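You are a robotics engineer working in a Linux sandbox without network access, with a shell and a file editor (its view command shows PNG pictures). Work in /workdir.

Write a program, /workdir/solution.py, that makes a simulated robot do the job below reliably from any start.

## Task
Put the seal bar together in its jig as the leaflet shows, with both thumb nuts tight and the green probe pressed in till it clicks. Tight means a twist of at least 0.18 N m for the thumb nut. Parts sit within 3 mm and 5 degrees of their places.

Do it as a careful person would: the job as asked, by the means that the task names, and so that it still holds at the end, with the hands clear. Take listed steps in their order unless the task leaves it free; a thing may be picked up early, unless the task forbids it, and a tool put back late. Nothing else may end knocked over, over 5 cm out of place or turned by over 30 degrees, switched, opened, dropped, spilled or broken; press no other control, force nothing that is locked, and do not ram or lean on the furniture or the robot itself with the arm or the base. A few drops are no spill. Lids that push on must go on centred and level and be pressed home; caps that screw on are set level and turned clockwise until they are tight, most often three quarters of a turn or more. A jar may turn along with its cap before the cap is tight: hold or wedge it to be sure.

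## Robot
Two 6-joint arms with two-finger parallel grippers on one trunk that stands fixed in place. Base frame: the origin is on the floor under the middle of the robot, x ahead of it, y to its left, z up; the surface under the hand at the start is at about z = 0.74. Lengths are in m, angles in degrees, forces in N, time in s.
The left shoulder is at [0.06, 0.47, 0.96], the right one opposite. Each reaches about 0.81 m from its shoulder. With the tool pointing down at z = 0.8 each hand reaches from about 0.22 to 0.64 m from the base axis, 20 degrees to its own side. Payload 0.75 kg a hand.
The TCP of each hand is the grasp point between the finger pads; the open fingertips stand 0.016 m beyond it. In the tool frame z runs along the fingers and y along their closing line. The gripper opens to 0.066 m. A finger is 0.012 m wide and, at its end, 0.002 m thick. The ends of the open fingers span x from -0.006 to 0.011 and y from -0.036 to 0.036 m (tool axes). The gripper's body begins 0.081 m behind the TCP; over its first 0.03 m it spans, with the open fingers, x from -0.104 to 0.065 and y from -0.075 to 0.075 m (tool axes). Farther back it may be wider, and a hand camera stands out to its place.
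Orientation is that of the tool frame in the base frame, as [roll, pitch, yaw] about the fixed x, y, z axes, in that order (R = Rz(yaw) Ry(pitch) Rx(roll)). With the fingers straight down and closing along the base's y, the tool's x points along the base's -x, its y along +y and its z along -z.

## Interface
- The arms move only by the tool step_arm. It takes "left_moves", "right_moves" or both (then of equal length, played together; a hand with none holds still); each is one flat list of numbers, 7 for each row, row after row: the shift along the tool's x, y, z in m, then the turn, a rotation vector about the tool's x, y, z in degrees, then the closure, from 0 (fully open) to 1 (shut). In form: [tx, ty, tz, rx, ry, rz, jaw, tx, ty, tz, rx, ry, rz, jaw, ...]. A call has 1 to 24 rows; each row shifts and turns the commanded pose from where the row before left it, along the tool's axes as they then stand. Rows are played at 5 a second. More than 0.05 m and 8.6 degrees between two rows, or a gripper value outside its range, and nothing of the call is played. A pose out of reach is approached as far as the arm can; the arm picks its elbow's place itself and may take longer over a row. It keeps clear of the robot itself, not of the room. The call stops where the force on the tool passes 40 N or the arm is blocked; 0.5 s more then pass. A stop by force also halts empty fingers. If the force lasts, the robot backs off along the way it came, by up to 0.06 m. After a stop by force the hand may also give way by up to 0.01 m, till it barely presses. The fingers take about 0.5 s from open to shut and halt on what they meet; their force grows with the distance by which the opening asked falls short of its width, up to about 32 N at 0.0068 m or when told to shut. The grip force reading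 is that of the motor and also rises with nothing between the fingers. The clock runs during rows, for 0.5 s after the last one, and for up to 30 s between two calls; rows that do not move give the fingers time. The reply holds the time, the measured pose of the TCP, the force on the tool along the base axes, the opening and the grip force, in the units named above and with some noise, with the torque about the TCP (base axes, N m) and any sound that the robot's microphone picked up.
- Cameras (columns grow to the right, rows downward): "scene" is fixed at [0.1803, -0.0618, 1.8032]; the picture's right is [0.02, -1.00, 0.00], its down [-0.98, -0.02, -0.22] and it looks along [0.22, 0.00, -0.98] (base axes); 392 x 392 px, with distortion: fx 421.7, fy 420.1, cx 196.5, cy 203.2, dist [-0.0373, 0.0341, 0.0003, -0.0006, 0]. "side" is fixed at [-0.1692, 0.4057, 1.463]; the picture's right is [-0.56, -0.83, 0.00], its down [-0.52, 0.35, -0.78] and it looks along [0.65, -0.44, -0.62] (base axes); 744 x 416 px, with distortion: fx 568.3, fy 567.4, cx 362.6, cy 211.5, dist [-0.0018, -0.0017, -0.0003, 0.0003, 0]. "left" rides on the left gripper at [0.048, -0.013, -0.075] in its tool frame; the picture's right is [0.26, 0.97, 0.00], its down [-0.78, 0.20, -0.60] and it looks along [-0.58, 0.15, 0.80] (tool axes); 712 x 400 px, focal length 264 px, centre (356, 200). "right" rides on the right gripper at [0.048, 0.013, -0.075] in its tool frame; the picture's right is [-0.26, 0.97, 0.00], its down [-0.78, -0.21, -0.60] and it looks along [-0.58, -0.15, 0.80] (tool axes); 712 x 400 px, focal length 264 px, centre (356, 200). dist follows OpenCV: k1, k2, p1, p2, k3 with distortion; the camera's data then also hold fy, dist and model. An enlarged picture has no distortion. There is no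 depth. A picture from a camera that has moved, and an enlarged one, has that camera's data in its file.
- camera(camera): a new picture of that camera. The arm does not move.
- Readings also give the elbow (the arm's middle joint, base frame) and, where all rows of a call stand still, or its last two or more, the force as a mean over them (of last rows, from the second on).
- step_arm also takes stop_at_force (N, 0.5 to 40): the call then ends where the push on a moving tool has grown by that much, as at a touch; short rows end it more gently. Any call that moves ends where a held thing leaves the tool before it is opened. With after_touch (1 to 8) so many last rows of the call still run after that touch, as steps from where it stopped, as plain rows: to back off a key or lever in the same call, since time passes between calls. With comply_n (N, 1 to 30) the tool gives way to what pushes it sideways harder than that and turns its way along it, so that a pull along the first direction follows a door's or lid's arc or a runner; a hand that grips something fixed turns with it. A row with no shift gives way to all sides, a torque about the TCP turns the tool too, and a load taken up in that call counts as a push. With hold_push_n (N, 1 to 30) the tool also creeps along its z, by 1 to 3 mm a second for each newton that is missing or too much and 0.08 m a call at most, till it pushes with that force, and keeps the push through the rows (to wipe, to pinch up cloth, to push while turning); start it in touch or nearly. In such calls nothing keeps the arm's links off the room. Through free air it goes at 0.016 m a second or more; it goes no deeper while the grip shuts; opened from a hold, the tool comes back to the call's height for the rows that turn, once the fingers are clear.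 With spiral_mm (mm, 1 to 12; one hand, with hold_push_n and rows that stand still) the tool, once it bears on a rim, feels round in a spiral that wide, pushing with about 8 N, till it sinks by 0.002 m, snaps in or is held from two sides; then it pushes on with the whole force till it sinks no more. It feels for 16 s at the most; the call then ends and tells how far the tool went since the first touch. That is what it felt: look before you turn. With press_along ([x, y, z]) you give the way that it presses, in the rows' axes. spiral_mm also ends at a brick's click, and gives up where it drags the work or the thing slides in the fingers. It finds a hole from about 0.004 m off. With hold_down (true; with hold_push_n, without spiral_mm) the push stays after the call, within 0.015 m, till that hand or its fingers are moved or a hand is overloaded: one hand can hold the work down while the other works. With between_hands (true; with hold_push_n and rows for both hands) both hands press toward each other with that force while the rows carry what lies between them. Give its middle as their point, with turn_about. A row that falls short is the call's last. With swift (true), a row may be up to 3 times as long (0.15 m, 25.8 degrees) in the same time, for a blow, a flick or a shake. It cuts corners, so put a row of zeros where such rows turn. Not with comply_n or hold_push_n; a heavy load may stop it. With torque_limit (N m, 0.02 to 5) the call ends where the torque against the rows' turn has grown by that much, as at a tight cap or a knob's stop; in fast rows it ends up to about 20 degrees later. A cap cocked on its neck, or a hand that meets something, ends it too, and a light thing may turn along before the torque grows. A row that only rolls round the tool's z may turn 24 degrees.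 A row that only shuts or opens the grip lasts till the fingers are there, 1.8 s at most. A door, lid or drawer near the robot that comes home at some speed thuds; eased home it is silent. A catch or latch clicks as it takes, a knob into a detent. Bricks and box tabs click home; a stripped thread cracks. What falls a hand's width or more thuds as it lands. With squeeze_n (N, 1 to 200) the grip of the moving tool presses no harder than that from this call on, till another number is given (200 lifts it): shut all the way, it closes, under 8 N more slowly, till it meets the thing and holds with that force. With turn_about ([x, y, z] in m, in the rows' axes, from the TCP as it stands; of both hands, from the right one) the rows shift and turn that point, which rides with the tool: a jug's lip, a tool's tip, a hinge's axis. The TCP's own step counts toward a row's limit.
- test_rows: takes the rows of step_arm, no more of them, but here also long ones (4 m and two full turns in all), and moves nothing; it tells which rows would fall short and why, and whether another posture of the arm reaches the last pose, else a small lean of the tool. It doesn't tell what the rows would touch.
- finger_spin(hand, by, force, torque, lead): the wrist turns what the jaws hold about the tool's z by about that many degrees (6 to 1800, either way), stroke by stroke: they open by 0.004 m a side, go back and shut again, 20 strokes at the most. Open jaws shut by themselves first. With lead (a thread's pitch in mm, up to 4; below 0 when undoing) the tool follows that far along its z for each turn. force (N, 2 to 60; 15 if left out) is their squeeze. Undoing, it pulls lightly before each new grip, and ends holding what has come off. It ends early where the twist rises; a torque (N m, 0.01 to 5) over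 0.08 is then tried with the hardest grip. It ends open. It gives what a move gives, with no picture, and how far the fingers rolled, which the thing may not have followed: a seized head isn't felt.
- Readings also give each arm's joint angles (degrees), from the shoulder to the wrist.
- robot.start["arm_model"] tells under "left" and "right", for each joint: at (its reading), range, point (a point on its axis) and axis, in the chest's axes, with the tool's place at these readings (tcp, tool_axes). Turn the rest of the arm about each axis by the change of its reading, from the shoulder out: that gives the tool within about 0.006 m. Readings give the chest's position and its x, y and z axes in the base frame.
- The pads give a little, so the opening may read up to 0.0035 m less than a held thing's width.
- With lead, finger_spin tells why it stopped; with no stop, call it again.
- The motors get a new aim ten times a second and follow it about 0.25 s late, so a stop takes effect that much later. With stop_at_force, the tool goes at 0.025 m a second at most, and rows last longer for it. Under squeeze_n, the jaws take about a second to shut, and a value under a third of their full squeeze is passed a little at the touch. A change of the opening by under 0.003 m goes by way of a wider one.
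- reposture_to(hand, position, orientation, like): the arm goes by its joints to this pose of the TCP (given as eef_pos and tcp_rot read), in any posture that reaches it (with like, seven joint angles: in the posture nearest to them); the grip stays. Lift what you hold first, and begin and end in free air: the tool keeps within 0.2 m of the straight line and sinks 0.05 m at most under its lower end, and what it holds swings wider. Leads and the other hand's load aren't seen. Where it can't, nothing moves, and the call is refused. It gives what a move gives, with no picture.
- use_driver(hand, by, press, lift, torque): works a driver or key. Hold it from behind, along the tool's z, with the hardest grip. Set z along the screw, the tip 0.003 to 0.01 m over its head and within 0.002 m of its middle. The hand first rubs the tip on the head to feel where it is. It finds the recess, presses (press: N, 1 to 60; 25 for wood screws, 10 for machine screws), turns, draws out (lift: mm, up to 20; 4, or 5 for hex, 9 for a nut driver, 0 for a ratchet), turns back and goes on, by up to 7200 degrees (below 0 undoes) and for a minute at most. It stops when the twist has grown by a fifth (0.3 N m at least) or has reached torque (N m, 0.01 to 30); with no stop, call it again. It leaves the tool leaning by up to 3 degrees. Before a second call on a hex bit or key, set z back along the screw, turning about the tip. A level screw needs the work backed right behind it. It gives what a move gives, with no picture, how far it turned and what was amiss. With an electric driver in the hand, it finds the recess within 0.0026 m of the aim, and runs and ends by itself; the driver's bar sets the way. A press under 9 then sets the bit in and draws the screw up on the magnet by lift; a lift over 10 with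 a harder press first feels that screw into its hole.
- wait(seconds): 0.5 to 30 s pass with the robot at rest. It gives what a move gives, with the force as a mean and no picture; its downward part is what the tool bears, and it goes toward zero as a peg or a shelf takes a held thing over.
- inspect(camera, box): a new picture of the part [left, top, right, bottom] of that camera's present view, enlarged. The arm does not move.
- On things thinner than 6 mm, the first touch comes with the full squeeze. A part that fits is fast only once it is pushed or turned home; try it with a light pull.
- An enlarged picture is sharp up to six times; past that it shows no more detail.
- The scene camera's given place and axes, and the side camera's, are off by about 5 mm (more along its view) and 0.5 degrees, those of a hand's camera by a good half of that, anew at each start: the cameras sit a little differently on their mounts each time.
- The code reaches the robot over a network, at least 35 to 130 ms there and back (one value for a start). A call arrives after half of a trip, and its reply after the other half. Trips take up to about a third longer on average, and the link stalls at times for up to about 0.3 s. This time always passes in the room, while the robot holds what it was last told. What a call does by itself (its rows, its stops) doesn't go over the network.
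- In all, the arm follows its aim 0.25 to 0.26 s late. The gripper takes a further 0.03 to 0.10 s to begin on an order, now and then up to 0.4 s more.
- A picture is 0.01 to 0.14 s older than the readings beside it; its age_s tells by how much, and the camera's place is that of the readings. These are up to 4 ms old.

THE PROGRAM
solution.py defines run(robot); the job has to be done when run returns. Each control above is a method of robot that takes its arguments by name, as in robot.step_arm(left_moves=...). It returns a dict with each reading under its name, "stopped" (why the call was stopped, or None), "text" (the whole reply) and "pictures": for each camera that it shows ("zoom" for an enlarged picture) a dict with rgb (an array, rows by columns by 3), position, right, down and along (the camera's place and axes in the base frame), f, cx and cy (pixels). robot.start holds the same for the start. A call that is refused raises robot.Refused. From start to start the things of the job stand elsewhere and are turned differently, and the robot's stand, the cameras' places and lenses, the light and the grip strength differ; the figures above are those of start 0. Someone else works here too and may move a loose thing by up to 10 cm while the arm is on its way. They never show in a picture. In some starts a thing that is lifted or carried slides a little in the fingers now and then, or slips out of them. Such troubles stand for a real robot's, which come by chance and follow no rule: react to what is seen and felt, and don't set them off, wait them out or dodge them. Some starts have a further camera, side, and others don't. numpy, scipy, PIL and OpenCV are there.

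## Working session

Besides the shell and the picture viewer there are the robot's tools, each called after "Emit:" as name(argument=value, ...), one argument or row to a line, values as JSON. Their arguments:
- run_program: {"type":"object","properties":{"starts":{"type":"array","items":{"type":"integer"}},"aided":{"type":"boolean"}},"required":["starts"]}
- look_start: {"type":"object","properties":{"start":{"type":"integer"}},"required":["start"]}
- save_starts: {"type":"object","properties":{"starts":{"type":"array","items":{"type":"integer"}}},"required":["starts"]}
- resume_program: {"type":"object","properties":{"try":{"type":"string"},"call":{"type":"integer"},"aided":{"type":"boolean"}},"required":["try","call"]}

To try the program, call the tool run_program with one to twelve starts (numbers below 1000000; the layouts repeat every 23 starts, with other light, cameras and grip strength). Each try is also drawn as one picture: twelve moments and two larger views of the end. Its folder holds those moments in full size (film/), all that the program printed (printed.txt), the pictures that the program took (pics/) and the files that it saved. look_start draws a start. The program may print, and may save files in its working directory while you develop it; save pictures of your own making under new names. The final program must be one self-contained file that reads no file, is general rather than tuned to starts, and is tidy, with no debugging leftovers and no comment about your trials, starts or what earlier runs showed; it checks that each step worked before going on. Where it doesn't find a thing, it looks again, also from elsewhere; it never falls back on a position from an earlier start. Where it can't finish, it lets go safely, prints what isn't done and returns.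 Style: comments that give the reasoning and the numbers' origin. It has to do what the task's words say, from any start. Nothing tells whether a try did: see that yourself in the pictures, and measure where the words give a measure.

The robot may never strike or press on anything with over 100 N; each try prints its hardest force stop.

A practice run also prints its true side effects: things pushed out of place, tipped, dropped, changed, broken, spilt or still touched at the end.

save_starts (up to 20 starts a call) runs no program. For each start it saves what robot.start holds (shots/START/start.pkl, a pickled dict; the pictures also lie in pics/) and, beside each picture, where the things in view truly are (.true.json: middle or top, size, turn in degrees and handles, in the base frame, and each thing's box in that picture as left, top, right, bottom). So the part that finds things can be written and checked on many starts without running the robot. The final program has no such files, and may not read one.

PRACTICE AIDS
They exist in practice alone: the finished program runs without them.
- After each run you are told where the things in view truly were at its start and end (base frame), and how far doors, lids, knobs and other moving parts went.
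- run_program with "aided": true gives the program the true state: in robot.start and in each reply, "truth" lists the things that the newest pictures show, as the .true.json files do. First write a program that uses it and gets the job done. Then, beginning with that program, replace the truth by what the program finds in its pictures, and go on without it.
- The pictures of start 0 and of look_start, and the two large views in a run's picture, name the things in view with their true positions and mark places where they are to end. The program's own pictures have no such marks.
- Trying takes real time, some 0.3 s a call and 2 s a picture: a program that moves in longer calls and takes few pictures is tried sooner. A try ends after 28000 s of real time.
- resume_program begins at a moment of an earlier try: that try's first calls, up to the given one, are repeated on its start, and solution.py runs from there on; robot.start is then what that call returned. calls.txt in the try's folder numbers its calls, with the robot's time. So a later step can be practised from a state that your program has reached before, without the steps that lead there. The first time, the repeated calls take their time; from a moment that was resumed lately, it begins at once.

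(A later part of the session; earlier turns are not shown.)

```bash
cd /workdir; cat src/a_geo.py src/b_vision.py
```

```text
from functools import cached_property, partial
from itertools import product

import numpy as np
import cv2
from scipy.spatial import ConvexHull
from scipy.spatial.transform import Rotation

MM = 1e-3
TABLE = 0.74                                    # height of the bench top
EX, EY, EZ = np.eye(3)
rad, deg, norm, inv, span = np.radians, np.degrees, np.linalg.norm, np.linalg.inv, np.linspace


# ---------------------------------------------------------------- geometry

def unit(v):
    v = np.asarray(v, float)
    return v / norm(v, axis=-1, keepdims=True)


def rot(axis, angle):
    """Rotation matrix about a unit axis; the angle in degrees."""
    x, y, z = axis
    k = np.array([[0, -z, y], [z, 0, -x], [-y, x, 0]])
    return np.eye(3) + np.sin(rad(angle)) * k + (1 - np.cos(rad(angle))) * k @ k


def frame(p=(0, 0, 0), R=np.eye(3)):
    """A pose as a 4 x 4 matrix, or a stack of them."""
    T = np.zeros(np.broadcast_shapes(np.shape(p)[:-1], np.shape(R)[:-2]) + (4, 4))
    T[..., :3, :3], T[..., :3, 3], T[..., 3, 3] = R, p, 1
    return T


def apply(T, points):
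    return np.asarray(points, float) @ T[:3, :3].T + T[:3, 3]


def shifted(T, d):
    return frame(T[..., :3, 3] + d, T[..., :3, :3])


def twist(x, pivot):
    """The motion that turns by the rotation vector x[3:] about pivot, then shifts by x[:3]."""
    R = Rotation.from_rotvec(x[3:]).as_matrix()
    return frame(pivot - R @ pivot + x[:3], R)


def offset(A, B):
    """Shift and rotation vector, in base axes, that lead from pose A to pose B."""
    return np.r_[B[:3, 3] - A[:3, 3], Rotation.from_matrix(B[:3, :3] @ A[:3, :3].T).as_rotvec()]


def between(A, B, t):
    return twist(offset(A, B) * t, A[:3, 3]) @ A


def heading(v):
    return deg(np.arctan2(v[1], v[0]))


def wrap(angle, period=360):
    return (angle + period / 2) % period - period / 2


class Solid:
    """A convex body, given by its corners and kept as half-spaces."""

    def __init__(self, corners, planes=None):
        self.corners = np.asarray(corners, float)
        if planes is None:
            planes = np.unique(ConvexHull(self.corners).equations.round(7), axis=0)
        self.planes = planes

    def at(self, T):
        return Solid(apply(T, self.corners), self.planes @ inv(T))

    def distance(self, points):
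        """Distance of points from the body, negative inside; too small beside an edge."""
        return (points @ self.planes[:, :3].T + self.planes[:, 3]).max(-1)

    def hides(self, eye, points, margin=-0.2 * MM):
        """Which points the body, grown by margin, hides from the eye."""
        start = self.planes[:, :3] @ eye + self.planes[:, 3] - margin
        rate = (points - eye) @ self.planes[:, :3].T
        t = -start / np.where(abs(rate) < 1e-12, 1e-12, rate)
        enter = np.where(rate < 0, t, 0).max(1)
        leave = np.where(rate >= 0, t, 1).min(1)
        return np.maximum(enter, 0) < np.minimum(leave, 1)


def box(x, y, z):
    """A box between the given limits, in mm."""
    return Solid(np.array([[a, b, c] for a in x for b in y for c in z]) * MM)


def skin(solids, step):
    """Points about step mm apart on the surfaces of solids."""
    points = []
    for solid in solids:
        for a, b, c in solid.corners[ConvexHull(solid.corners).simplices]:
            n = int(max(norm(b - a), norm(c - a), norm(c - b)) / (0.7 * step * MM)) + 1
            i, j = np.triu_indices(n + 1)
            points.append(a + np.outer(n - j, b - a) / n + np.outer(i, c - a) / n)
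    points = np.vstack([s.corners for s in solids] + points)
    _, first = np.unique(np.rint(points / (0.7 * step * MM)), axis=0, return_index=True)
    return np.vstack([s.corners for s in solids] + [points[first]])


def ring(axis, n):
    """n unit vectors round an axis."""
    u = unit(np.cross(axis, EX if abs(axis[0]) < 0.9 else EY))
    a = (np.arange(n) + 0.5) * 2 * np.pi / n
    return np.outer(np.cos(a), u) + np.outer(np.sin(a), np.cross(axis, u))


# ---------------------------------------------------------------- seeing

BLUE, BRASS, BROWN, GREEN, LIGHT, DARK, UNSEEN, ANY = range(8)
# How well a pixel's colour (column) suits the one expected (row).  Steel takes any colour
# but the bench's, and a dark pixel may be a shadow or the robot.
SUITS = np.eye(8, dtype=np.float32)
SUITS[:, UNSEEN], SUITS[:DARK, DARK], SUITS[ANY, BRASS:UNSEEN] = 0.6, 0.3, 1


class Shape:
    """What a rigid thing looks like: edges to measure it by, patches of colour to find
    it by, and convex bodies that hide things and must not be hit.  Built in mm."""

    def __init__(self):
        # An edge point: place, tangent, direction into its face, that face's normal, colour.
        self.edges = np.zeros((0, 13))
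        self.patches = np.zeros((0, 4))         # place, colour
        self.tubes = []                         # their outline depends on the view
        self.solids = []

    def _add_edges(self, points, tangent, inward, normal, colour):
        columns = np.broadcast_arrays(points * MM, tangent, inward, normal)
        self.edges = np.vstack([self.edges, np.c_[np.hstack(columns), [colour] * len(points)]])

    def line(self, a, b, inward, normal, colour, step=3):
        a, b = np.array(a, float), np.array(b, float)
        n = max(3, int(norm(b - a) / step))
        self._add_edges(np.linspace(a, b, n + 2)[1:-1], unit(b - a), inward, normal, colour)

    def block(self, x, y, z, colour, faces="xyz"):
        """A box with the rims of its faces across the named axes."""
        limits = (x, y, z)
        self.solids.append(box(*limits))
        for i in map("xyz".index, faces):
            for side in (0, 1):
                for j in {0, 1, 2} - {i}:
                    for end in (0, 1):
                        a = np.zeros(3)
                        a[i], a[j] = limits[i][side], limits[j][end]
                        along = np.eye(3)[3 - i - j]
                        self.line(a + along * limits[3 - i - j][0], a + along * limits[3 - i - j][1],
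                                  np.eye(3)[j] * (1 - 2 * end), np.eye(3)[i] * (2 * side - 1), colour)

    def circle(self, centre, normal, radius, colour, hole=False):
        out = ring(normal, int(np.clip(5 * radius, 16, 48)))
        self._add_edges(centre + radius * out, np.cross(normal, out), out if hole else -out,
                        normal, colour)

    def tube(self, a, b, radius, colour, ends=(True, True)):
        """A cylinder, with the rims of those ends that have a sharp one."""
        a, b = np.array(a, float), np.array(b, float)
        axis = unit(b - a)
        self.tubes.append((a * MM, b * MM, radius * MM, colour))
        self.solids.append(Solid(np.vstack([e + radius * ring(axis, 12) for e in (a, b)]) * MM))
        out = ring(axis, int(np.clip(5 * radius, 16, 48)))
        for centre, normal, sharp in zip((a, b), (-axis, axis), ends):
            if sharp:
                self.circle(centre, normal, radius, colour)
                self._add_edges(centre + radius * out, np.cross(axis, out), -normal, out, colour)

    def patch(self, xs, ys, zs, colour):
        grid = np.stack(np.meshgrid(xs, ys, zs), -1).reshape(-1, 3) * MM
        self.patches = np.vstack([self.patches, np.c_[grid, [colour] * len(grid)]])

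    def plus(self, other, T):
        """This shape together with another that stands at T in its frame."""
        both, R = Shape(), T[:3, :3]
        e, p = other.edges, other.patches
        both.edges = np.vstack([self.edges, np.c_[apply(T, e[:, :3]), e[:, 3:6] @ R.T,
                                                  e[:, 6:9] @ R.T, e[:, 9:12] @ R.T, e[:, 12]]])
        both.patches = np.vstack([self.patches, np.c_[apply(T, p[:, :3]), p[:, 3]]])
        both.tubes = self.tubes + [(apply(T, a), apply(T, b), r, c) for a, b, r, c in other.tubes]
        both.solids = self.solids + other.solids_at(T)
        return both

    def around(self, point, radius):
        """Just the edges that are near the vertical through a point."""
        near = Shape()
        near.edges = self.edges[norm(self.edges[:, :2] - point[:2], axis=1) < radius]
        near.tubes = [tube for tube in self.tubes if norm(tube[0][:2] - point[:2]) < radius]
        return near

    def solids_at(self, T):
        return [s.at(T) for s in self.solids]

    def outline(self, eye):
        """The edge points that face the eye: place, tangent, inward direction, colour."""
        e = self.edges
        e = e[(unit(eye - e[:, :3]) * e[:, 9:12]).sum(1) > 0.12]
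        found = [e[:, [0, 1, 2, 3, 4, 5, 6, 7, 8, 12]]]
        for a, b, radius, colour in self.tubes:
            axis = unit(b - a)
            across = eye - a - axis * ((eye - a) @ axis)
            sine = radius / norm(across)
            if sine < 0.9:
                n = int(np.clip(norm(b - a) / MM, 6, 40))
                for side in (-1, 1):
                    out = sine * unit(across) + side * np.sqrt(1 - sine ** 2) * np.cross(axis, unit(across))
                    points = np.linspace(a, b, n + 2)[1:-1] + radius * out
                    found.append(np.c_[points, np.tile(np.r_[axis, -out, colour], (n, 1))])
        return np.vstack(found)


def tints(rgb):
    """Logarithmic lightness, red against blue, and green against both: light of another
    strength or cast only adds a constant to each."""
    r, g, b = np.moveaxis(np.log(cv2.GaussianBlur(rgb, (0, 0), 0.7) + 8), 2, 0)
    return np.stack([(r + g + b) / 3, r - b, g - (r + b) / 2], -1)


def bench_tint(rgb):
    t = tints(rgb.astype(np.float32)).reshape(-1, 3)
    return np.median(t[(t[:, 1] < -0.25) & (t[:, 0] > np.log(50))], axis=0)


def camera_pose(picture):
    axes = np.array([picture["right"], picture["down"], picture["along"]]).T
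    return frame(picture["position"], Rotation.from_matrix(axes).as_matrix())


class View:
    """The geometry of a picture without distortion.  Screens are the solids of the robot
    that may be in the way."""

    def __init__(self, picture, pose, screens):
        self.f = picture["f"]
        self.centre = np.array([picture["cx"], picture["cy"]]) - 0.5
        self.size = np.array(picture["rgb"].shape[1::-1])
        self.pose = pose
        self.screens = [solid.at(inv(pose)) for solid in screens]

    def pixels(self, points):
        """Where points show, and how far ahead of the camera they are."""
        c = apply(inv(self.pose), points)
        return self.centre + self.f * c[..., :2] / np.maximum(c[..., 2:], 1e-3), c[..., 2]

    def covers(self, uv, border=4):
        return ((uv > border) & (uv < self.size - 1 - border)).all(-1)

    def sees(self, points, solids):
        uv, depth = self.pixels(points)
        seen = self.covers(uv) & (depth > 0.02)
        for solid in solids:
            seen[seen] = ~solid.hides(self.pose[:3, 3], points[seen])
        local = apply(inv(self.pose), points)
        for solid in self.screens:
            seen[seen] = ~solid.hides(np.zeros(3), local[seen], 0.7 * MM)
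        return seen

    def motion(self, points, centre):
        """Where points show, and how those pixels move with a twist about the centre."""
        uv, depth = self.pixels(points)
        pull = np.dstack([np.tile(np.eye(2), (len(uv), 1, 1)), (self.centre - uv) / self.f])
        pull = (self.f / depth)[:, None, None] * pull @ self.pose[:3, :3].T
        return uv, np.dstack([pull, np.cross((points - centre)[:, None], pull)])

    def outline(self, shape, T, solids):
        """The shape's edge points in view, their normals in the picture and the colours inside."""
        e = shape.outline(apply(inv(T), self.pose[:3, 3]))
        e = e[self.sees(apply(T, e[:, :3]), solids + shape.solids_at(T))]
        points = apply(T, e[:, :3])
        uv, _ = self.pixels(points)
        tangent, inward = (self.pixels(apply(T, e[:, :3] + 1e-4 * e[:, k:k + 3]))[0] - uv for k in (3, 6))
        normal = unit(tangent[:, ::-1] * [1, -1] + 1e-12)
        return points, normal * np.where((normal * inward).sum(1) < 0, -1, 1)[:, None], e[:, 9].astype(int)

    def information(self, shape, T, solids):
        """What the visible edges would tell of a shape's pose if each were measured to 1 mm."""
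        points, normal, _ = self.outline(shape, T, solids)
        J = (normal[..., None] * self.motion(points, T[:3, 3])[1]).sum(1) * self.pixels(points)[1][:, None] / self.f
        return J.T @ J / MM ** 2


class Shot(View):
    """A view with its picture."""

    def __init__(self, picture, pose, tint, screens=()):
        super().__init__(picture, pose, screens)
        self.rgb = picture["rgb"].astype(np.float32)
        # Against the bench's blue, grey things are 0.5 redder, brass and the plate 1.3;
        # brass is 0.25 greener than the plate, and the probe 0.5.
        light, red, green = np.moveaxis(tints(self.rgb) - tint, 2, 0)
        self.colours = np.where(light > -0.1, LIGHT, DARK).astype(np.uint8)
        self.colours[(red < 0.22) & (light > -0.7)] = BLUE
        self.colours[red > 0.85] = BROWN
        self.colours[(red > 0.8) & (green > 0.11)] = BRASS
        self.colours[(red < 0.7) & (green > 0.28)] = GREEN

    def plan(self, points):
        """The colour behind each of many points, with the robot blanked out."""
        v, u = np.mgrid[2:self.size[1]:4, 2:self.size[0]:4]
        rays = np.c_[(np.c_[u.ravel(), v.ravel()] - self.centre) / self.f, np.ones(u.size)]
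        hidden = np.zeros(u.size, np.uint8)
        for solid in self.screens:
            hidden |= solid.hides(np.zeros(3), 2 * rays, MM)
        hidden = cv2.resize(cv2.dilate(hidden.reshape(u.shape), None), self.colours.shape[::-1])
        uv, depth = self.pixels(points)
        uv[depth < 0.02] = -1
        return cv2.remap(np.where(hidden, UNSEEN, self.colours).astype(np.uint8), uv.astype(np.float32), None,
                         cv2.INTER_NEAREST, borderValue=UNSEEN)

    def colour_at(self, uv):
        u, v = np.moveaxis(np.clip(np.rint(uv), 0, self.size - 1).astype(int), -1, 0)
        return self.colours[v, u]

    @cached_property
    def evidence(self):
        """Pictures of how well each pixel suits each colour, and then of how near it is to an
        edge whose normal has each of 12 directions.  Beyond the border all is undecided."""
        smooth = cv2.GaussianBlur(self.rgb, (0, 0), 1.2)
        du, dv = (cv2.Sobel(smooth, -1, *order, scale=0.25) for order in ((1, 0), (0, 1)))
        doubled = ((du + 1j * dv) ** 2).sum(2)
        slope = 10 * np.sqrt(doubled)
        edges = cv2.Canny(slope.real.astype(np.int16), slope.imag.astype(np.int16), 60, 110, L2gradient=True) > 0
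        angle = np.angle(slope, deg=True)
        layers = [cv2.GaussianBlur(row[self.colours], (0, 0), 2) for row in SUITS]
        for direction in range(0, 180, 15):
            elsewhere = ~(edges & (abs(wrap(angle - direction, 180)) < 20))
            layers.append(1 / (1 + cv2.distanceTransform(elsewhere.astype(np.uint8), cv2.DIST_L2, 3) ** 1.5 / 6))
        return np.pad(np.array(layers)[:, 1:-1, 1:-1], ((0, 0), (1, 1), (1, 1)), constant_values=0.4)

    def edge_offsets(self, uv, normal, colour, reach):
        """How far along normal (which points into the face) the best edge lies from each
        pixel, and whether there is one with the face's colour on its inner side."""
        steps = np.arange(-reach - 2, reach + 3)
        path = uv[:, None] + steps[:, None] * normal[:, None]
        along = normal[:, None, ::-1] * [1.5, -1.5]
        profile = sum(cv2.remap(self.rgb, (path + k * along).astype(np.float32), None, cv2.INTER_LINEAR,
                                borderMode=cv2.BORDER_REPLICATE) for k in (-1, 0, 1)) / 3
        slope = norm(profile[:, 2:] - profile[:, :-2], axis=2)
        before, mid, after = slope[:, :-2], slope[:, 1:-1], slope[:, 2:]
        inner = self.colour_at(path[:, 2:-2] + 2.5 * normal[:, None])
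        fits = (inner == colour[:, None]) | (colour[:, None] == ANY)
        peak = (mid > before) & (mid >= after) & (mid > 9) & fits
        score = peak * np.sqrt(mid) * np.exp(-0.5 * (steps[2:-2] / (0.6 * reach)) ** 2)
        i, k = np.arange(len(uv)), score.argmax(1)
        bend = np.minimum(before[i, k] - 2 * mid[i, k] + after[i, k], -1e-6)
        return steps[2:-2][k] + 0.5 * (before[i, k] - after[i, k]) / bend, peak[i, k]


def spread(shift, turn):
    """Standard deviations of a pose from mm and degrees, each one number or three."""
    return np.r_[np.ones(3) * shift * MM, rad(np.ones(3) * turn)]


def search(shape, T, shots, sigma, pivot, solids, rng):
    """The pose near T at which the shape's edges and colours agree best with the pictures,
    by differential evolution: a local fit would lock on to the nearest of many parallel edges."""
    views = []
    for shot in shots:
        points, normal, colour = shot.outline(shape, T, solids)
        patches = np.c_[apply(T, shape.patches[:, :3]), shape.patches[:, 3]]
        patches = patches[shot.sees(patches[:, :3], solids + shape.solids_at(T))]
        direction = np.rint(deg(np.arctan2(normal[:, 1], normal[:, 0])) / 15) % 12
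        marks = np.vstack([rng.permutation(np.c_[points, len(SUITS) + direction])[:120], rng.permutation(patches)[:60]])
        uv, J = shot.motion(marks[:, :3], pivot)
        views.append((shot, marks[:, 3].astype(int), (uv + 0.5).T.astype(np.float32), (J * sigma).transpose(1, 2, 0)))

    def score(x):
        total = -0.5 * (x ** 2).sum(1)
        for shot, layer, uv, J in views:
            u, v = (np.clip(uv[k] + x @ J[k], 0, shot.size[k] - 1).astype(int) for k in (0, 1))
            total += 0.8 * shot.evidence[layer, v, u].sum(1)
        return total

    x = 1.3 * rng.standard_normal((3000, 6))
    x = x[np.argsort(-score(x))[:120]]
    scores = score(x)
    for _ in range(70):
        a, b = rng.integers(len(x), size=(2, len(x)))
        leaders = x[rng.choice(np.argsort(-scores)[:25], len(x))]
        trial = x + rng.uniform(0.2, 0.9, (len(x), 1)) * (leaders - x + x[a] - x[b])
        new = score(trial)
        x[new > scores], scores = trial[new > scores], np.maximum(new, scores)
    return twist(x[scores.argmax()] * sigma, pivot) @ T


class Fit:
    """A measured pose; share is the part of the expected edge points that were found."""

    def __init__(self, pose, found, share, cov):
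        self.pose, self.found, self.share, self.cov = pose, found, share, cov


def match_edges(shape, T, prior, shots, sigma, pivot, solids, reaches):
    """Least squares on the distances between the shape's edges and the pictures', which
    are sought again within each of the reaches (mm).  The prior pose holds what the
    edges leave open."""
    for reach in reaches:
        x = offset(frame(pivot), T @ inv(prior) @ frame(pivot))
        centre = pivot + x[:3]
        rows, expected = [], 0
        for shot in shots:
            points, normal, colour = shot.outline(shape, T, solids)
            if len(points):
                uv, J = shot.motion(points, centre)
                scale = MM * shot.f / shot.pixels(points)[1]
                pixels = int(np.clip(round(reach * np.median(scale)), 2, 30))
                miss, ok = shot.edge_offsets(uv, normal, colour, pixels)
                noise = np.hypot(0.3, 0.1 * scale)
                rows.append(np.c_[(normal[..., None] * J).sum(1), miss, noise, np.maximum(noise, pixels / 4)][ok])
                expected += len(points)
        if not rows:
            return Fit(prior, 0, 0, np.diag(sigma ** 2))
        rows = np.vstack(rows)
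        J, (miss, noise, width), step = rows[:, :6], rows[:, 6:].T, np.zeros(6)
        for narrowing in (3, 2, 1, 1):
            # Neighbouring points share their errors, so four count as one.
            weight = 0.25 / noise ** 2 / (1 + ((miss - J @ step) / (narrowing * width)) ** 2) ** 2
            information = J.T @ (J * weight[:, None]) + np.diag(sigma ** -2)
            step = np.linalg.solve(information, J.T @ (weight * miss) - x / sigma ** 2)
        T = twist(step, centre) @ T
    found = int((abs(miss - J @ step) < 2 * noise).sum())
    return Fit(T, found, found / expected, np.linalg.inv(information))


def locate(shape, T, shots, sigma, pivot=None, solids=()):
    """Measure a shape that is expected at T, give or take sigma about the pivot."""
    pivot, solids, rng = T[:3, 3] if pivot is None else pivot, list(solids), np.random.default_rng(0)
    fits = []
    while len(fits) < 2 or len(fits) < 5 and max(fit.share for fit in fits) < 0.7:
        start = search(shape, T, shots, sigma, pivot, solids, rng) if fits else T
        fits.append(match_edges(shape, start, T, shots, sigma, pivot, solids, (2, 1.5, 1, 0.7, 0.5, 0.5)))
    return max(fits, key=lambda fit: fit.found)
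```

```bash
cd /workdir; cat src/c_shapes.py src/d_arm.py
```

```text
# ---------------------------------------------------------------- the things
# Sizes in mm, measured in enlarged pictures.

BAR_TOP, CLAMP_TOP, PLATE_TOP, STUD_TOP, STUD_Y, GROOVE_X = 28, 44, 54, 67, 52, 16


def make_bar():
    """The bar in its jig.  Origin: on the bench under the middle hole; the black block is at -y."""
    s, top = Shape(), BAR_TOP
    s.block((-27, 27), (-85, 85), (8, top), BRASS)
    s.block((-29, 29), (-113, -85), (8, top), DARK)
    # The grooves interrupt the rim at which the brass meets the block.
    across_groove = (abs(s.edges[:, 1] + 85 * MM) < 1e-6) & (abs(abs(s.edges[:, 0]) - GROOVE_X * MM) < 9.5 * MM)
    s.edges = s.edges[~across_groove]
    s.circle((0, 0, top), EZ, 2.9, BRASS, hole=True)
    for side in (-1, 1):
        x = side * GROOVE_X
        for wall in (-1, 1):
            s.line((x + wall * 6.5, -85, top), (x + wall * 6.5, 77, top), wall * EX, EZ, BRASS, 6)
            s.line((x + wall * 9.05, -106, top), (x + wall * 9.05, -86, top), wall * EX, EZ, ANY)
        s.line((x - 6, 77.2, top), (x + 6, 77.2, top), EY, EZ, BRASS, 2)
        s.line((x - 8, -106.8, top), (x + 8, -106.8, top), -EY, EZ, ANY, 2)
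        s.tube((0, side * STUD_Y, top), (0, side * STUD_Y, PLATE_TOP), 2.95, ANY, (False, False))
        s.tube((0, side * STUD_Y, PLATE_TOP), (0, side * STUD_Y, STUD_TOP - 2), 2.85, ANY, (False, False))
        s.solids += [box((side * 28, side * 38), (y - 11, y + 11), (8, 18)) for y in (-62, 62)]
    s.block((-42, 42), (-128.2, 100.1), (0, 6.7), LIGHT, "z")
    s.solids += [box((-20, 20), (-124, 96), (8, 18)), box((-12, 12), (-152, 124), (0, 5))]
    s.patch(span(-24, 24, 5), span(-82, 82, 20), top, BRASS)
    s.patch(span(-26, 26, 6), span(-110, -88, 4), top, DARK)
    s.patch((-39, 39), span(-124, 96, 20), 8, LIGHT)
    s.patch(span(-38, 38, 8), (-126, 98), 8, LIGHT)
    s.patch((-48, 48), span(-124, 96, 20), 0, BLUE)
    s.patch((-38, -28, -18, 18, 28, 38), (-134, 106), 0, BLUE)
    return s


def make_heater():
    """Along y, about its middle; the ceramic end is at -y."""
    s = Shape()
    s.tube((0, -71, 0), (0, 90, 0), 6.25, ANY, (False, True))
    s.tube((0, -90, 0), (0, -71.3, 0), 8.5, LIGHT)
    s.patch((-4, 0, 4), span(-64, 86, 12), 3, ANY)
    s.patch((-6, 0, 6), span(-86, -72, 4), 5, LIGHT)
    s.patch((-13, 13), span(-90, -74, 5), 0, BLUE)
    s.patch((-11, 11), span(80, 92, 5), 0, BLUE)
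    s.patch(span(-9, 9, 5), (-99, 99), 0, BLUE)
    return s


def make_slab(thickness, colour):
    """The clamp or the plate: along y, about the middle of its underside."""
    s = Shape()
    s.block((-27, 27), (-80, 80), (0.7, thickness), BROWN if colour == BROWN else ANY)
    for y in (-STUD_Y, 0, STUD_Y):
        s.circle((0, y, thickness), EZ, 3.55, colour, hole=True)
    s.patch((-23, -10, 10, 23), span(-76, 76, 12), thickness, colour)
    s.patch((-35, 35), span(-76, 76, 12), thickness / 2, BLUE)
    s.patch(span(-22, 22, 8), (-76, 76), thickness, colour)
    s.patch(span(-24, 24, 8), (-88, 88), thickness / 2, BLUE)
    return s


def make_nut():
    """Upright, about the middle of its underside."""
    s = Shape()
    s.tube((0, 0, 6.4), (0, 0, 19), 13.8, ANY)
    s.tube((0, 0, 0), (0, 0, 6.4), 7.4, ANY, (True, False))
    s.circle((0, 0, 19), EZ, 3.45, ANY, hole=True)
    for x, y, _ in ring(EZ, 12):
        s.patch(11 * x, 11 * y, 19, ANY)
        s.patch(6 * x, 6 * y, 19, ANY)
        s.patch(21 * x, 21 * y, 12, BLUE)
    return s


def make_probe():
    """Along y, about the middle of its handle; the tip is at -y."""
    s = Shape()
    s.tube((0, -13, 0), (0, 11, 0), 9, GREEN, (True, False))
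    s.tube((0, 11, 0), (0, 14, 0), 6.5, GREEN, (False, True))
    s.tube((0, -19, 0), (0, -13, 0), 8, ANY, (True, False))
    s.tube((0, -50, 0), (0, -19, 0), 2.5, ANY, (False, False))
    s.tube((0, -52, 0), (0, -50, 0), 1.3, ANY, (True, False))
    s.patch((-6, 0, 6), span(-11, 11, 6), 5, GREEN)
    s.patch((-3, 3), -17, 5, ANY)
    s.patch(0, span(-49, -23, 10), 2, ANY)
    s.patch((-14, 14), span(-14, 14, 4), 0, BLUE)
    s.patch((-7, 7), span(-48, -28, 3), 0, BLUE)
    s.patch((-6, 0, 6), 20, 0, BLUE)
    return s


def make_rack():
    """The heaters' rack, about the middle of its foot."""
    s = Shape()
    s.block((-50.4, 50.4), (-73, 73), (0, 3), LIGHT, "z")
    s.solids += [box((-45, 45), (y - 5.5, y + 5.5), (3, 23)) for y in (-55, 55)]
    s.patch((-46, -10, 0, 10, 46), span(-66, 66, 8), 3, ANY)
    s.patch((-58, 58), span(-66, 66, 10), 0, BLUE)
    s.patch((-46, -9, 0, 9, 46), (-81, 81), 0, BLUE)
    return s


def make_stand():
    """The probe's stand, a block between two flat ears, about the middle of its foot."""
    s = Shape()
    s.block((-18, 18), (-18, 18), (0.5, 40), ANY)
    s.block((-12, 12), (-40, 40), (0, 3.5), ANY, "z")
    s.circle((0, 0, 40), EZ, 3.3, ANY, hole=True)
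    s.solids.append(box((-6, 6), (-36, 36), (3, 6)))
    s.patch(span(-14, 14, 4), span(-14, 14, 4), 40, LIGHT)
    s.patch((-8, 8), (-36, -24, 24, 36), 3.5, ANY)
    s.patch((-8, 8), (-50, 50), 0, BLUE)
    s.patch((-22, 22), (-42, 42), 0, BLUE)
    s.patch((-38, 38), (-10, 0, 10), 20, BLUE)
    return s


def fingertips(gap):
    """The edges of the last 20 mm of the fingers, which the hand's camera sees against the bench."""
    s = Shape()
    for side in (-1, 1):
        y = side * (gap / MM / 2 - 0.43)
        s.line((-4.9, y, 16), (4.9, y, 16), -EZ, -side * EY, DARK, 0.7)
        s.line((-4.9, y, 16), (-11.65, y + side * 1.8, -4), EX, -side * EY, DARK, 1)
        s.line((4.9, y + side * 2.05, 16), (8.85, y + side * 10.9, -4), -side * EY, EX, DARK, 1)
    return s


def fingers(gap):
    """The two fingers as wedges, in the tool's frame."""
    blade = [(-5, 16, 2), (5, 16, 2), (-12, -4, 8), (-22, -56, 27), (17, -38, 26), (-18, -80, 27), (15, -80, 27)]
    knuckle = [(17, -38, 25), (26, -50, 27), (27, -60, 27), (15, -66, 27), (0, -50, 27)]
    return [Solid([np.array([x, side * (gap / MM / 2 + y), z]) * MM for x, z, thick in part for y in (0, thick)])
            for side in (-1, 1) for part in (blade, knuckle)]


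# The rest of the hand: rail, motor, the camera in use and the spare one opposite; and the arm.
GRIPPER = [box((-24, 20), (-76, 76), (-108, -80)), box((-34, 26), (-30, 30), (-215, -100)),
           box((46, 63), (-24, 24), (-96, -78)),
           Solid([np.array([x, y, z]) * MM for y in (-25, 25) for x, z in
                  ((-107, -95), (-116, -118), (-70, -138), (-30, -140), (-30, -115), (-62, -110))])]
LOWER_ARM, UPPER_ARM = box((-40, 40), (-48, 48), (-330, 20)), box((-100, 40), (-55, 55), (-330, 45))
BAR, RACK, STAND = make_bar(), make_rack(), make_stand()
DECK = box((0, 184), (-600, 600), (700, 841))   # the robot's own, in the base frame


# ---------------------------------------------------------------- the arms
# Link lengths follow from robot.start["arm_model"].  The joints are waist, shoulder, elbow,
# forearm roll, wrist pitch and tool roll, in radians about z, y, y, z, y, z.

ELBOW, FOREARM, HAND = np.array([0.0595, 0, 0.3]), 0.3, 0.1998
UPPER, STRAIGHT = norm(ELBOW), np.arctan2(ELBOW[0], ELBOW[2])
# Inside the joints' ranges, and clear of the straight elbow and the straight wrist.
LOWEST = rad([-120, -60, deg(STRAIGHT) + 9, -110, 16, -171])
HIGHEST = rad([120, 68.5, 160, 110, 120, 171])
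# Half the play that friction leaves between a joint and its aim.
SLACK = rad([0.27, 0.58, 0.33, 0.13, 0.15, 0.15])
STIFFNESS = np.array([60, 265, 227, 80, 70, 10])  # N m per radian of lag behind the aim
WIDEST = 0.066


class Trouble(Exception):
    """A step did not work out; the job looks again and tries anew."""


def spin(axis, angles):
    return Rotation.from_rotvec(np.multiply.outer(angles, axis)).as_matrix()


def links(q, side):
    """Frames at the elbow, the wrist and the TCP, for one set of joints or a stack."""
    q0, q1, q2, q3, q4, q5 = np.asarray(q).T
    upper = spin(EZ, q0) @ spin(EY, q1)
    fore = upper @ spin(EY, q2) @ spin(EZ, q3)
    tool = fore @ spin(EY, q4) @ spin(EZ, q5)
    elbow = shoulder(side) + upper @ ELBOW
    wrist = elbow + FOREARM * fore[..., 2]
    return frame(elbow, upper), frame(wrist, fore), frame(wrist + HAND * tool[..., 2], tool)


def shoulder(side):
    return np.array([0.06, -0.47 * side, 0.96])


def solve_joints(T, side):
    """The joints, elbow up, for a pose of the TCP or a stack; out of reach the elbow is straight."""
    x, y, z = (T[..., :3, 3] - HAND * T[..., :3, 2] - shoulder(side)).T
    bend = np.arccos(np.clip((x * x + y * y + z * z - UPPER ** 2 - FOREARM ** 2) / (2 * UPPER * FOREARM), -1, 1))
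    waist = np.arctan2(y, x)
    lift = np.arctan2(np.hypot(x, y), z) - np.arctan2(FOREARM * np.sin(bend), UPPER + FOREARM * np.cos(bend))
    W = np.swapaxes(spin(EZ, waist) @ spin(EY, lift + bend), -1, -2) @ T[..., :3, :3]
    return np.stack([waist, lift - STRAIGHT, bend + STRAIGHT, np.arctan2(W[..., 1, 2], W[..., 0, 2]),
                     np.arccos(np.clip(W[..., 2, 2], -1, 1)), np.arctan2(W[..., 2, 1], -W[..., 2, 0])], -1)


def leaning(azimuth, tilt, roll=0):
    """The tool tilted from straight down toward an azimuth; at roll 0 its camera is underneath."""
    return rot(EZ, azimuth) @ rot(EY, 180 - tilt) @ rot(EZ, roll)


def jacobian(function, x):
    """How the pose function(x) moves with each number in x."""
    here = function(x)
    return np.array([offset(here, function(x + d)) for d in 1e-5 * np.eye(len(x))]).T / 1e-5


class Arm:
    """One arm.  Its poses are true ones, of the point between the fingertips' middles: the
    readings are corrected by what the hand's camera has seen of the bar."""

    # What may be off, as seen from the hand's camera: the joints' zeros, the hand on the
    # wrist, and the shoulder's place against the scene camera's idea of the bar.
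    DOUBT = np.r_[rad([1.5, 1.3, 1.3, 4, 2.5, 2.5]), spread(2, 0.3), np.array([7, 7, 3]) * MM]

    def __init__(self, robot, name):
        self.robot, self.name = robot, name
        self.side = 1 if name == "right" else -1
        self.errors, self.doubt, self.sightings = np.zeros(15), np.diag(self.DOUBT ** 2), []
        self.read(robot.start)
        self.aim, self.opening = self.q, self.gap
        self.sag, self.slack = np.zeros(6), SLACK
        self.heard = ""
        self.given_mount = inv(self.reading) @ camera_pose(robot.start["pictures"][name])
        self.mount = shifted(self.given_mount, -5 * MM * EX)

    # -- where the hand is

    def read(self, reply):
        self.reply = reply
        self.gap = reply[self.name + "_finger_gap"]
        # Friction blurs these two by 6 N and 0.2 N m; the sideways forces it drowns.
        self.upthrust, self.twist = reply[self.name + "_contact_force"][2], reply[self.name + "_moment"][2]
        # The joints are given to 0.1 degree only, a millimetre at the hand; the pose refines them.
        self.q = rad(np.delete(reply[self.name + "_joint angles"], 2)) * [self.side, 1, 1, self.side, 1, self.side]
        self.refine(self.reading, 0.03)

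    @property
    def reading(self):
        turned = Rotation.from_euler("xyz", self.reply[self.name + "_tcp_rot"], degrees=True)
        return frame(self.reply[self.name + "_eef_pos"], turned.as_matrix())

    def refine(self, reading, doubt):
        """Fit the joints, known to so many degrees, to a reading of the TCP's pose."""
        J = jacobian(lambda q: links(q, self.side)[2], self.q)
        noise = np.diag(spread(0.05, 0.03) ** 2) / rad(doubt) ** 2
        self.q = self.q + J.T @ np.linalg.solve(J @ J.T + noise, offset(links(self.q, self.side)[2], reading))

    def track(self, picture):
        """The joints creep at rest; the place given with the hand's picture tells how far."""
        self.refine(camera_pose(picture) @ inv(self.given_mount), 0.2)

    def pose_at(self, q, errors=None):
        e = self.errors if errors is None else errors
        return shifted(links(q + e[:6], self.side)[2] @ twist(e[6:12], np.zeros(3)), e[12:])

    def joints_for(self, T):
        e = self.errors
        return solve_joints(shifted(T, -e[12:]) @ inv(twist(e[6:12], np.zeros(3))), self.side) - e[:6]

    def room(self, q):
        """How far joints are from their limits, in degrees; below 0 they are beyond."""
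        q_true = q + self.errors[:6] * [0, 0, 1, 0, 0, 0]
        return deg(np.minimum(np.minimum(q, q_true) - LOWEST, HIGHEST - q).min(-1))

    @property
    def pose(self):
        return self.pose_at(self.q)

    def pose_doubt(self):
        """Standard deviations of the hand's pose."""
        J = jacobian(lambda e: self.pose_at(self.q, e), self.errors)
        return np.hypot(np.sqrt(np.diag(J @ self.doubt @ J.T)), spread(1, 0.25))

    def learn(self, true_pose, cov):
        """Take in a sighting of where the hand truly is, and fit the errors to all so far."""
        cov = cov + np.diag(spread(0.8, 0.2) ** 2)
        self.sightings.append((self.q, true_pose @ self.mount, inv(cov)))
        for _ in range(3):
            information, pull = np.diag(self.DOUBT ** -2), -self.errors / self.DOUBT ** 2
            for q, camera, weight in self.sightings:
                J = jacobian(lambda e: self.pose_at(q, e), self.errors)
                information += J.T @ weight @ J
                pull += J.T @ weight @ offset(self.pose_at(q), camera @ inv(self.mount))
            self.doubt = inv(information)
            self.errors = self.errors + self.doubt @ pull

    def solids(self, whole=True):
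        """The whole arm, or just the fingers."""
        elbow, wrist, _ = (shifted(T, self.errors[12:]) for T in links(self.q + self.errors[:6], self.side))
        rest = [UPPER_ARM.at(elbow), LOWER_ARM.at(wrist)] + [s.at(self.pose) for s in GRIPPER]
        return [s.at(self.pose) for s in fingers(self.gap)] + (rest if whole else [])

    def looking_at(self, point, azimuth, tilt, roll, distance):
        """The pose from which the camera sees a point just beyond the open fingertips."""
        R = leaning(azimuth, tilt, roll)
        return frame(point - R @ (unit([-0.25, -0.09 * self.side, 1]) * distance + self.mount[:3, 3]), R)

    # -- moving

    def divided(self, path, shift, turn):
        """The joint path, with its steps halved till none is longer than so many mm and degrees."""
        path = np.array(path)
        while True:
            poses = links(path, self.side)[2]
            steps = inv(poses[:-1]) @ poses[1:]
            turns = np.maximum(Rotation.from_matrix(steps[:, :3, :3]).magnitude(), abs(np.diff(path, axis=0)).max(1))
            long = np.flatnonzero((norm(steps[:, :3, 3], axis=1) > shift * MM) | (deg(turns) > turn))
            if len(long) == 0:
                return path
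            path = np.insert(path, long + 1, (path[long] + path[long + 1]) / 2, 0)

    def play(self, aims, **options):
        """Send joint aims as rows.  Returns why the robot stopped, if it did."""
        aims = self.divided([self.aim, *aims], 45, 8)[1:]
        for first in range(0, len(aims), 24):
            poses = links(np.vstack([self.aim, aims[first:first + 24]]), self.side)[2]
            steps = inv(poses[:-1]) @ poses[1:]
            rows = np.c_[steps[:, :3, 3], Rotation.from_matrix(steps[:, :3, :3]).as_rotvec(degrees=True),
                         [np.clip(1 - self.opening / WIDEST, 0, 1)] * len(steps)]
            self.read(self.robot.step_arm(**{self.name + "_moves": rows.ravel().tolist()}, **options))
            self.heard += "".join(line for line in self.reply["text"].splitlines() if line.startswith("heard"))
            if self.reply["stopped"]:
                self.aim = self.q
                return self.reply["stopped"]
            self.aim = aims[first:first + 24][-1]
        return None

    def lead(self, q, way):
        """Aim minus joint at which each joint begins to move the given way (1 or -1; 0 gives the
        middle of its slack).  The shoulder sags and rubs more the farther the wrist is out."""
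        out = UPPER * np.sin(q[..., 1] + STRAIGHT) + FOREARM * np.sin(q[..., 1] + q[..., 2]) - 0.42
        lead = self.sag + way * self.slack
        lead[..., 1] += rad(1.9 * way[..., 1] - 3.8) * out
        return lead

    def per_newton(self, q):
        """The change of the aims that pushes straight down with 1 N.  Aiming lower would also push
        sideways, where the arm is stiffer; so each joint gets its share."""
        return -jacobian(self.pose_at, q)[2] / STIFFNESS

    def follow(self, path, pace=20, free=True, bear=0, **options):
        """Go through joint positions at pace mm a row, on the way bearing down with so many newtons.
        What a free move falls short by corrects the leads; but joints also stick and slip by
        chance, so only a part of it is believed."""
        qs = self.divided([self.q, *path], pace, min(7.5, 0.4 * pace + 2))
        way = np.diff(qs, axis=0)
        way = np.sign(way) * (abs(way) > rad(0.03))
        aims = qs[1:] + self.lead(qs[1:], way)
        lower = [bear * self.per_newton(q) for q in qs[1:]] if bear else 0
        stopped = self.play(np.vstack([aims + lower, aims[-1]]), **options)
        if free and not stopped:
            short, way = qs[-1] - self.q, way[-1]
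            stuck = (self.q - qs[0]) * way < rad(0.05) * abs(way)
            far = abs(qs[-1] - qs[0]).max() > rad(5)
            this_way, other_way = (0.8, 0.8) if far else (np.where(stuck, 1, 0.55), np.where(stuck, 0.2, 0.25))
            slack = np.clip(self.slack + way * (this_way - other_way) * short / 2, 0.5 * SLACK, 2 * SLACK)
            self.sag, self.slack = self.sag + this_way * short - way * (slack - self.slack), slack
        return stopped

    def index_on(self, path):
        return norm(path - self.q, axis=1).argmin()

    def retrace(self, path):
        """Go back to the beginning of a path that the arm is on."""
        self.follow(path[self.index_on(path)::-1], 25)

    def line(self, goal, start=None):
        """Joint positions along the straight line to a pose."""
        start = self.pose if start is None else start
        step = offset(start, goal)
        n = int(max(norm(step[:3]) / (10 * MM), deg(norm(step[3:])) / 5)) + 1
        return self.joints_for(np.array([between(start, goal, t) for t in span(0, 1, n + 1)[1:]]))

    def move(self, goal, pace=10, **options):
        path = self.line(goal)
        if self.room(path).min() < -3.5:
            raise Trouble("a move is out of reach")
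        stopped = self.follow(path, pace, **options)
        if stopped:
            raise Trouble(stopped)

    def settle(self, goal, within):
        """Creep up to a pose till the hand is within so many mm of it sideways, counting a
        turn as it shows 50 mm from the TCP.  The height matters less.  It gives up on meeting something."""
        for _ in range(10):
            if norm(offset(self.pose, goal) * [1, 1, 0.4, 0.03, 0.03, 0.05]) < within * MM:
                break
            leads = self.sag, self.slack
            self.move(goal)
            if self.upthrust > 10:
                self.sag, self.slack = leads
                self.relax()
                break

    def sink(self, tool, step):
        """Go down toward the tool pose till it is reached or the hand stalls.  Returns what is left."""
        stalls, left, leads = 0, self.pose[2, 3] - tool[2, 3], (self.sag, self.slack)
        while stalls < 3 and left > 0.7 * MM and self.upthrust < 8:
            goal = shifted(tool, max(left - step * MM, 0) * EZ)
            if self.room(self.joints_for(goal)) < -0.7:
                break
            self.move(goal, 3)
            before, left = left, self.pose[2, 3] - tool[2, 3]
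            stalls = stalls + 1 if before - left < 0.6 * MM else 0
            # What the hand falls short by against a thing says nothing about its joints.
            leads = leads if stalls else (self.sag, self.slack)
            dprint('      sink', show(tool, self.pose), self.upthrust)
        self.sag, self.slack = leads
        return left

    def push(self, line, force):
        """Push straight down with so many newtons more, and undo any drift off the line."""
        drift = np.linalg.solve(jacobian(self.pose_at, self.q), offset(self.pose, line) * [1, 1, 0, 1, 1, 1])
        return self.play(np.array([self.aim + force * self.per_newton(self.q) + 0.7 * drift] * 2))

    def grip(self, opening, rows=3, **options):
        """Work the fingers with the arm at rest."""
        self.opening = opening
        return self.play(np.array([self.aim] * rows), **options)

    def relax(self):
        """Put the aims in the middle of the slack, where the joints neither push nor creep."""
        self.play(np.array([self.q + self.lead(self.q, np.zeros(6))]))

    def travel(self, goal, ground, load=None, pace=25):
        """Go to a pose by the joints, lifted at both ends as far as it takes to clear the ground."""
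        points = np.vstack([skin(fingers(self.opening) + GRIPPER, 12)] + ([] if load is None else [load]))
        ends = np.array([self.pose, goal])
        if self.room(self.joints_for(goal)) < -2:
            raise Trouble("a pose is out of reach")
        inward = unit((shoulder(self.side) - ends[:, :3, 3]) * [1, 1, 0])
        least = min(12 * MM, ground.clearance(ends, points, 10).min() - MM)
        for back, up in ((0, 0), (0, 30), (5, 60), (15, 100), (60, 60), (40, 150), (120, 150)):
            lifted = self.joints_for(shifted(ends, (back * inward + up * EZ) * MM))
            way = np.vstack([self.q, np.clip(lifted, LOWEST, HIGHEST), self.joints_for(goal)])
            dense = np.vstack([span(a, b, 3 + int(deg(abs(b - a).max()) / 1.5)) for a, b in zip(way, way[1:])])
            if ground.clearance(self.pose_at(dense), points, 10).min() > least:
                stopped = self.follow(way[1:] if up else way[-1:], pace)
                if stopped:
                    raise Trouble(stopped)
                return
        raise Trouble("no clear way for the " + self.name + " hand")
```

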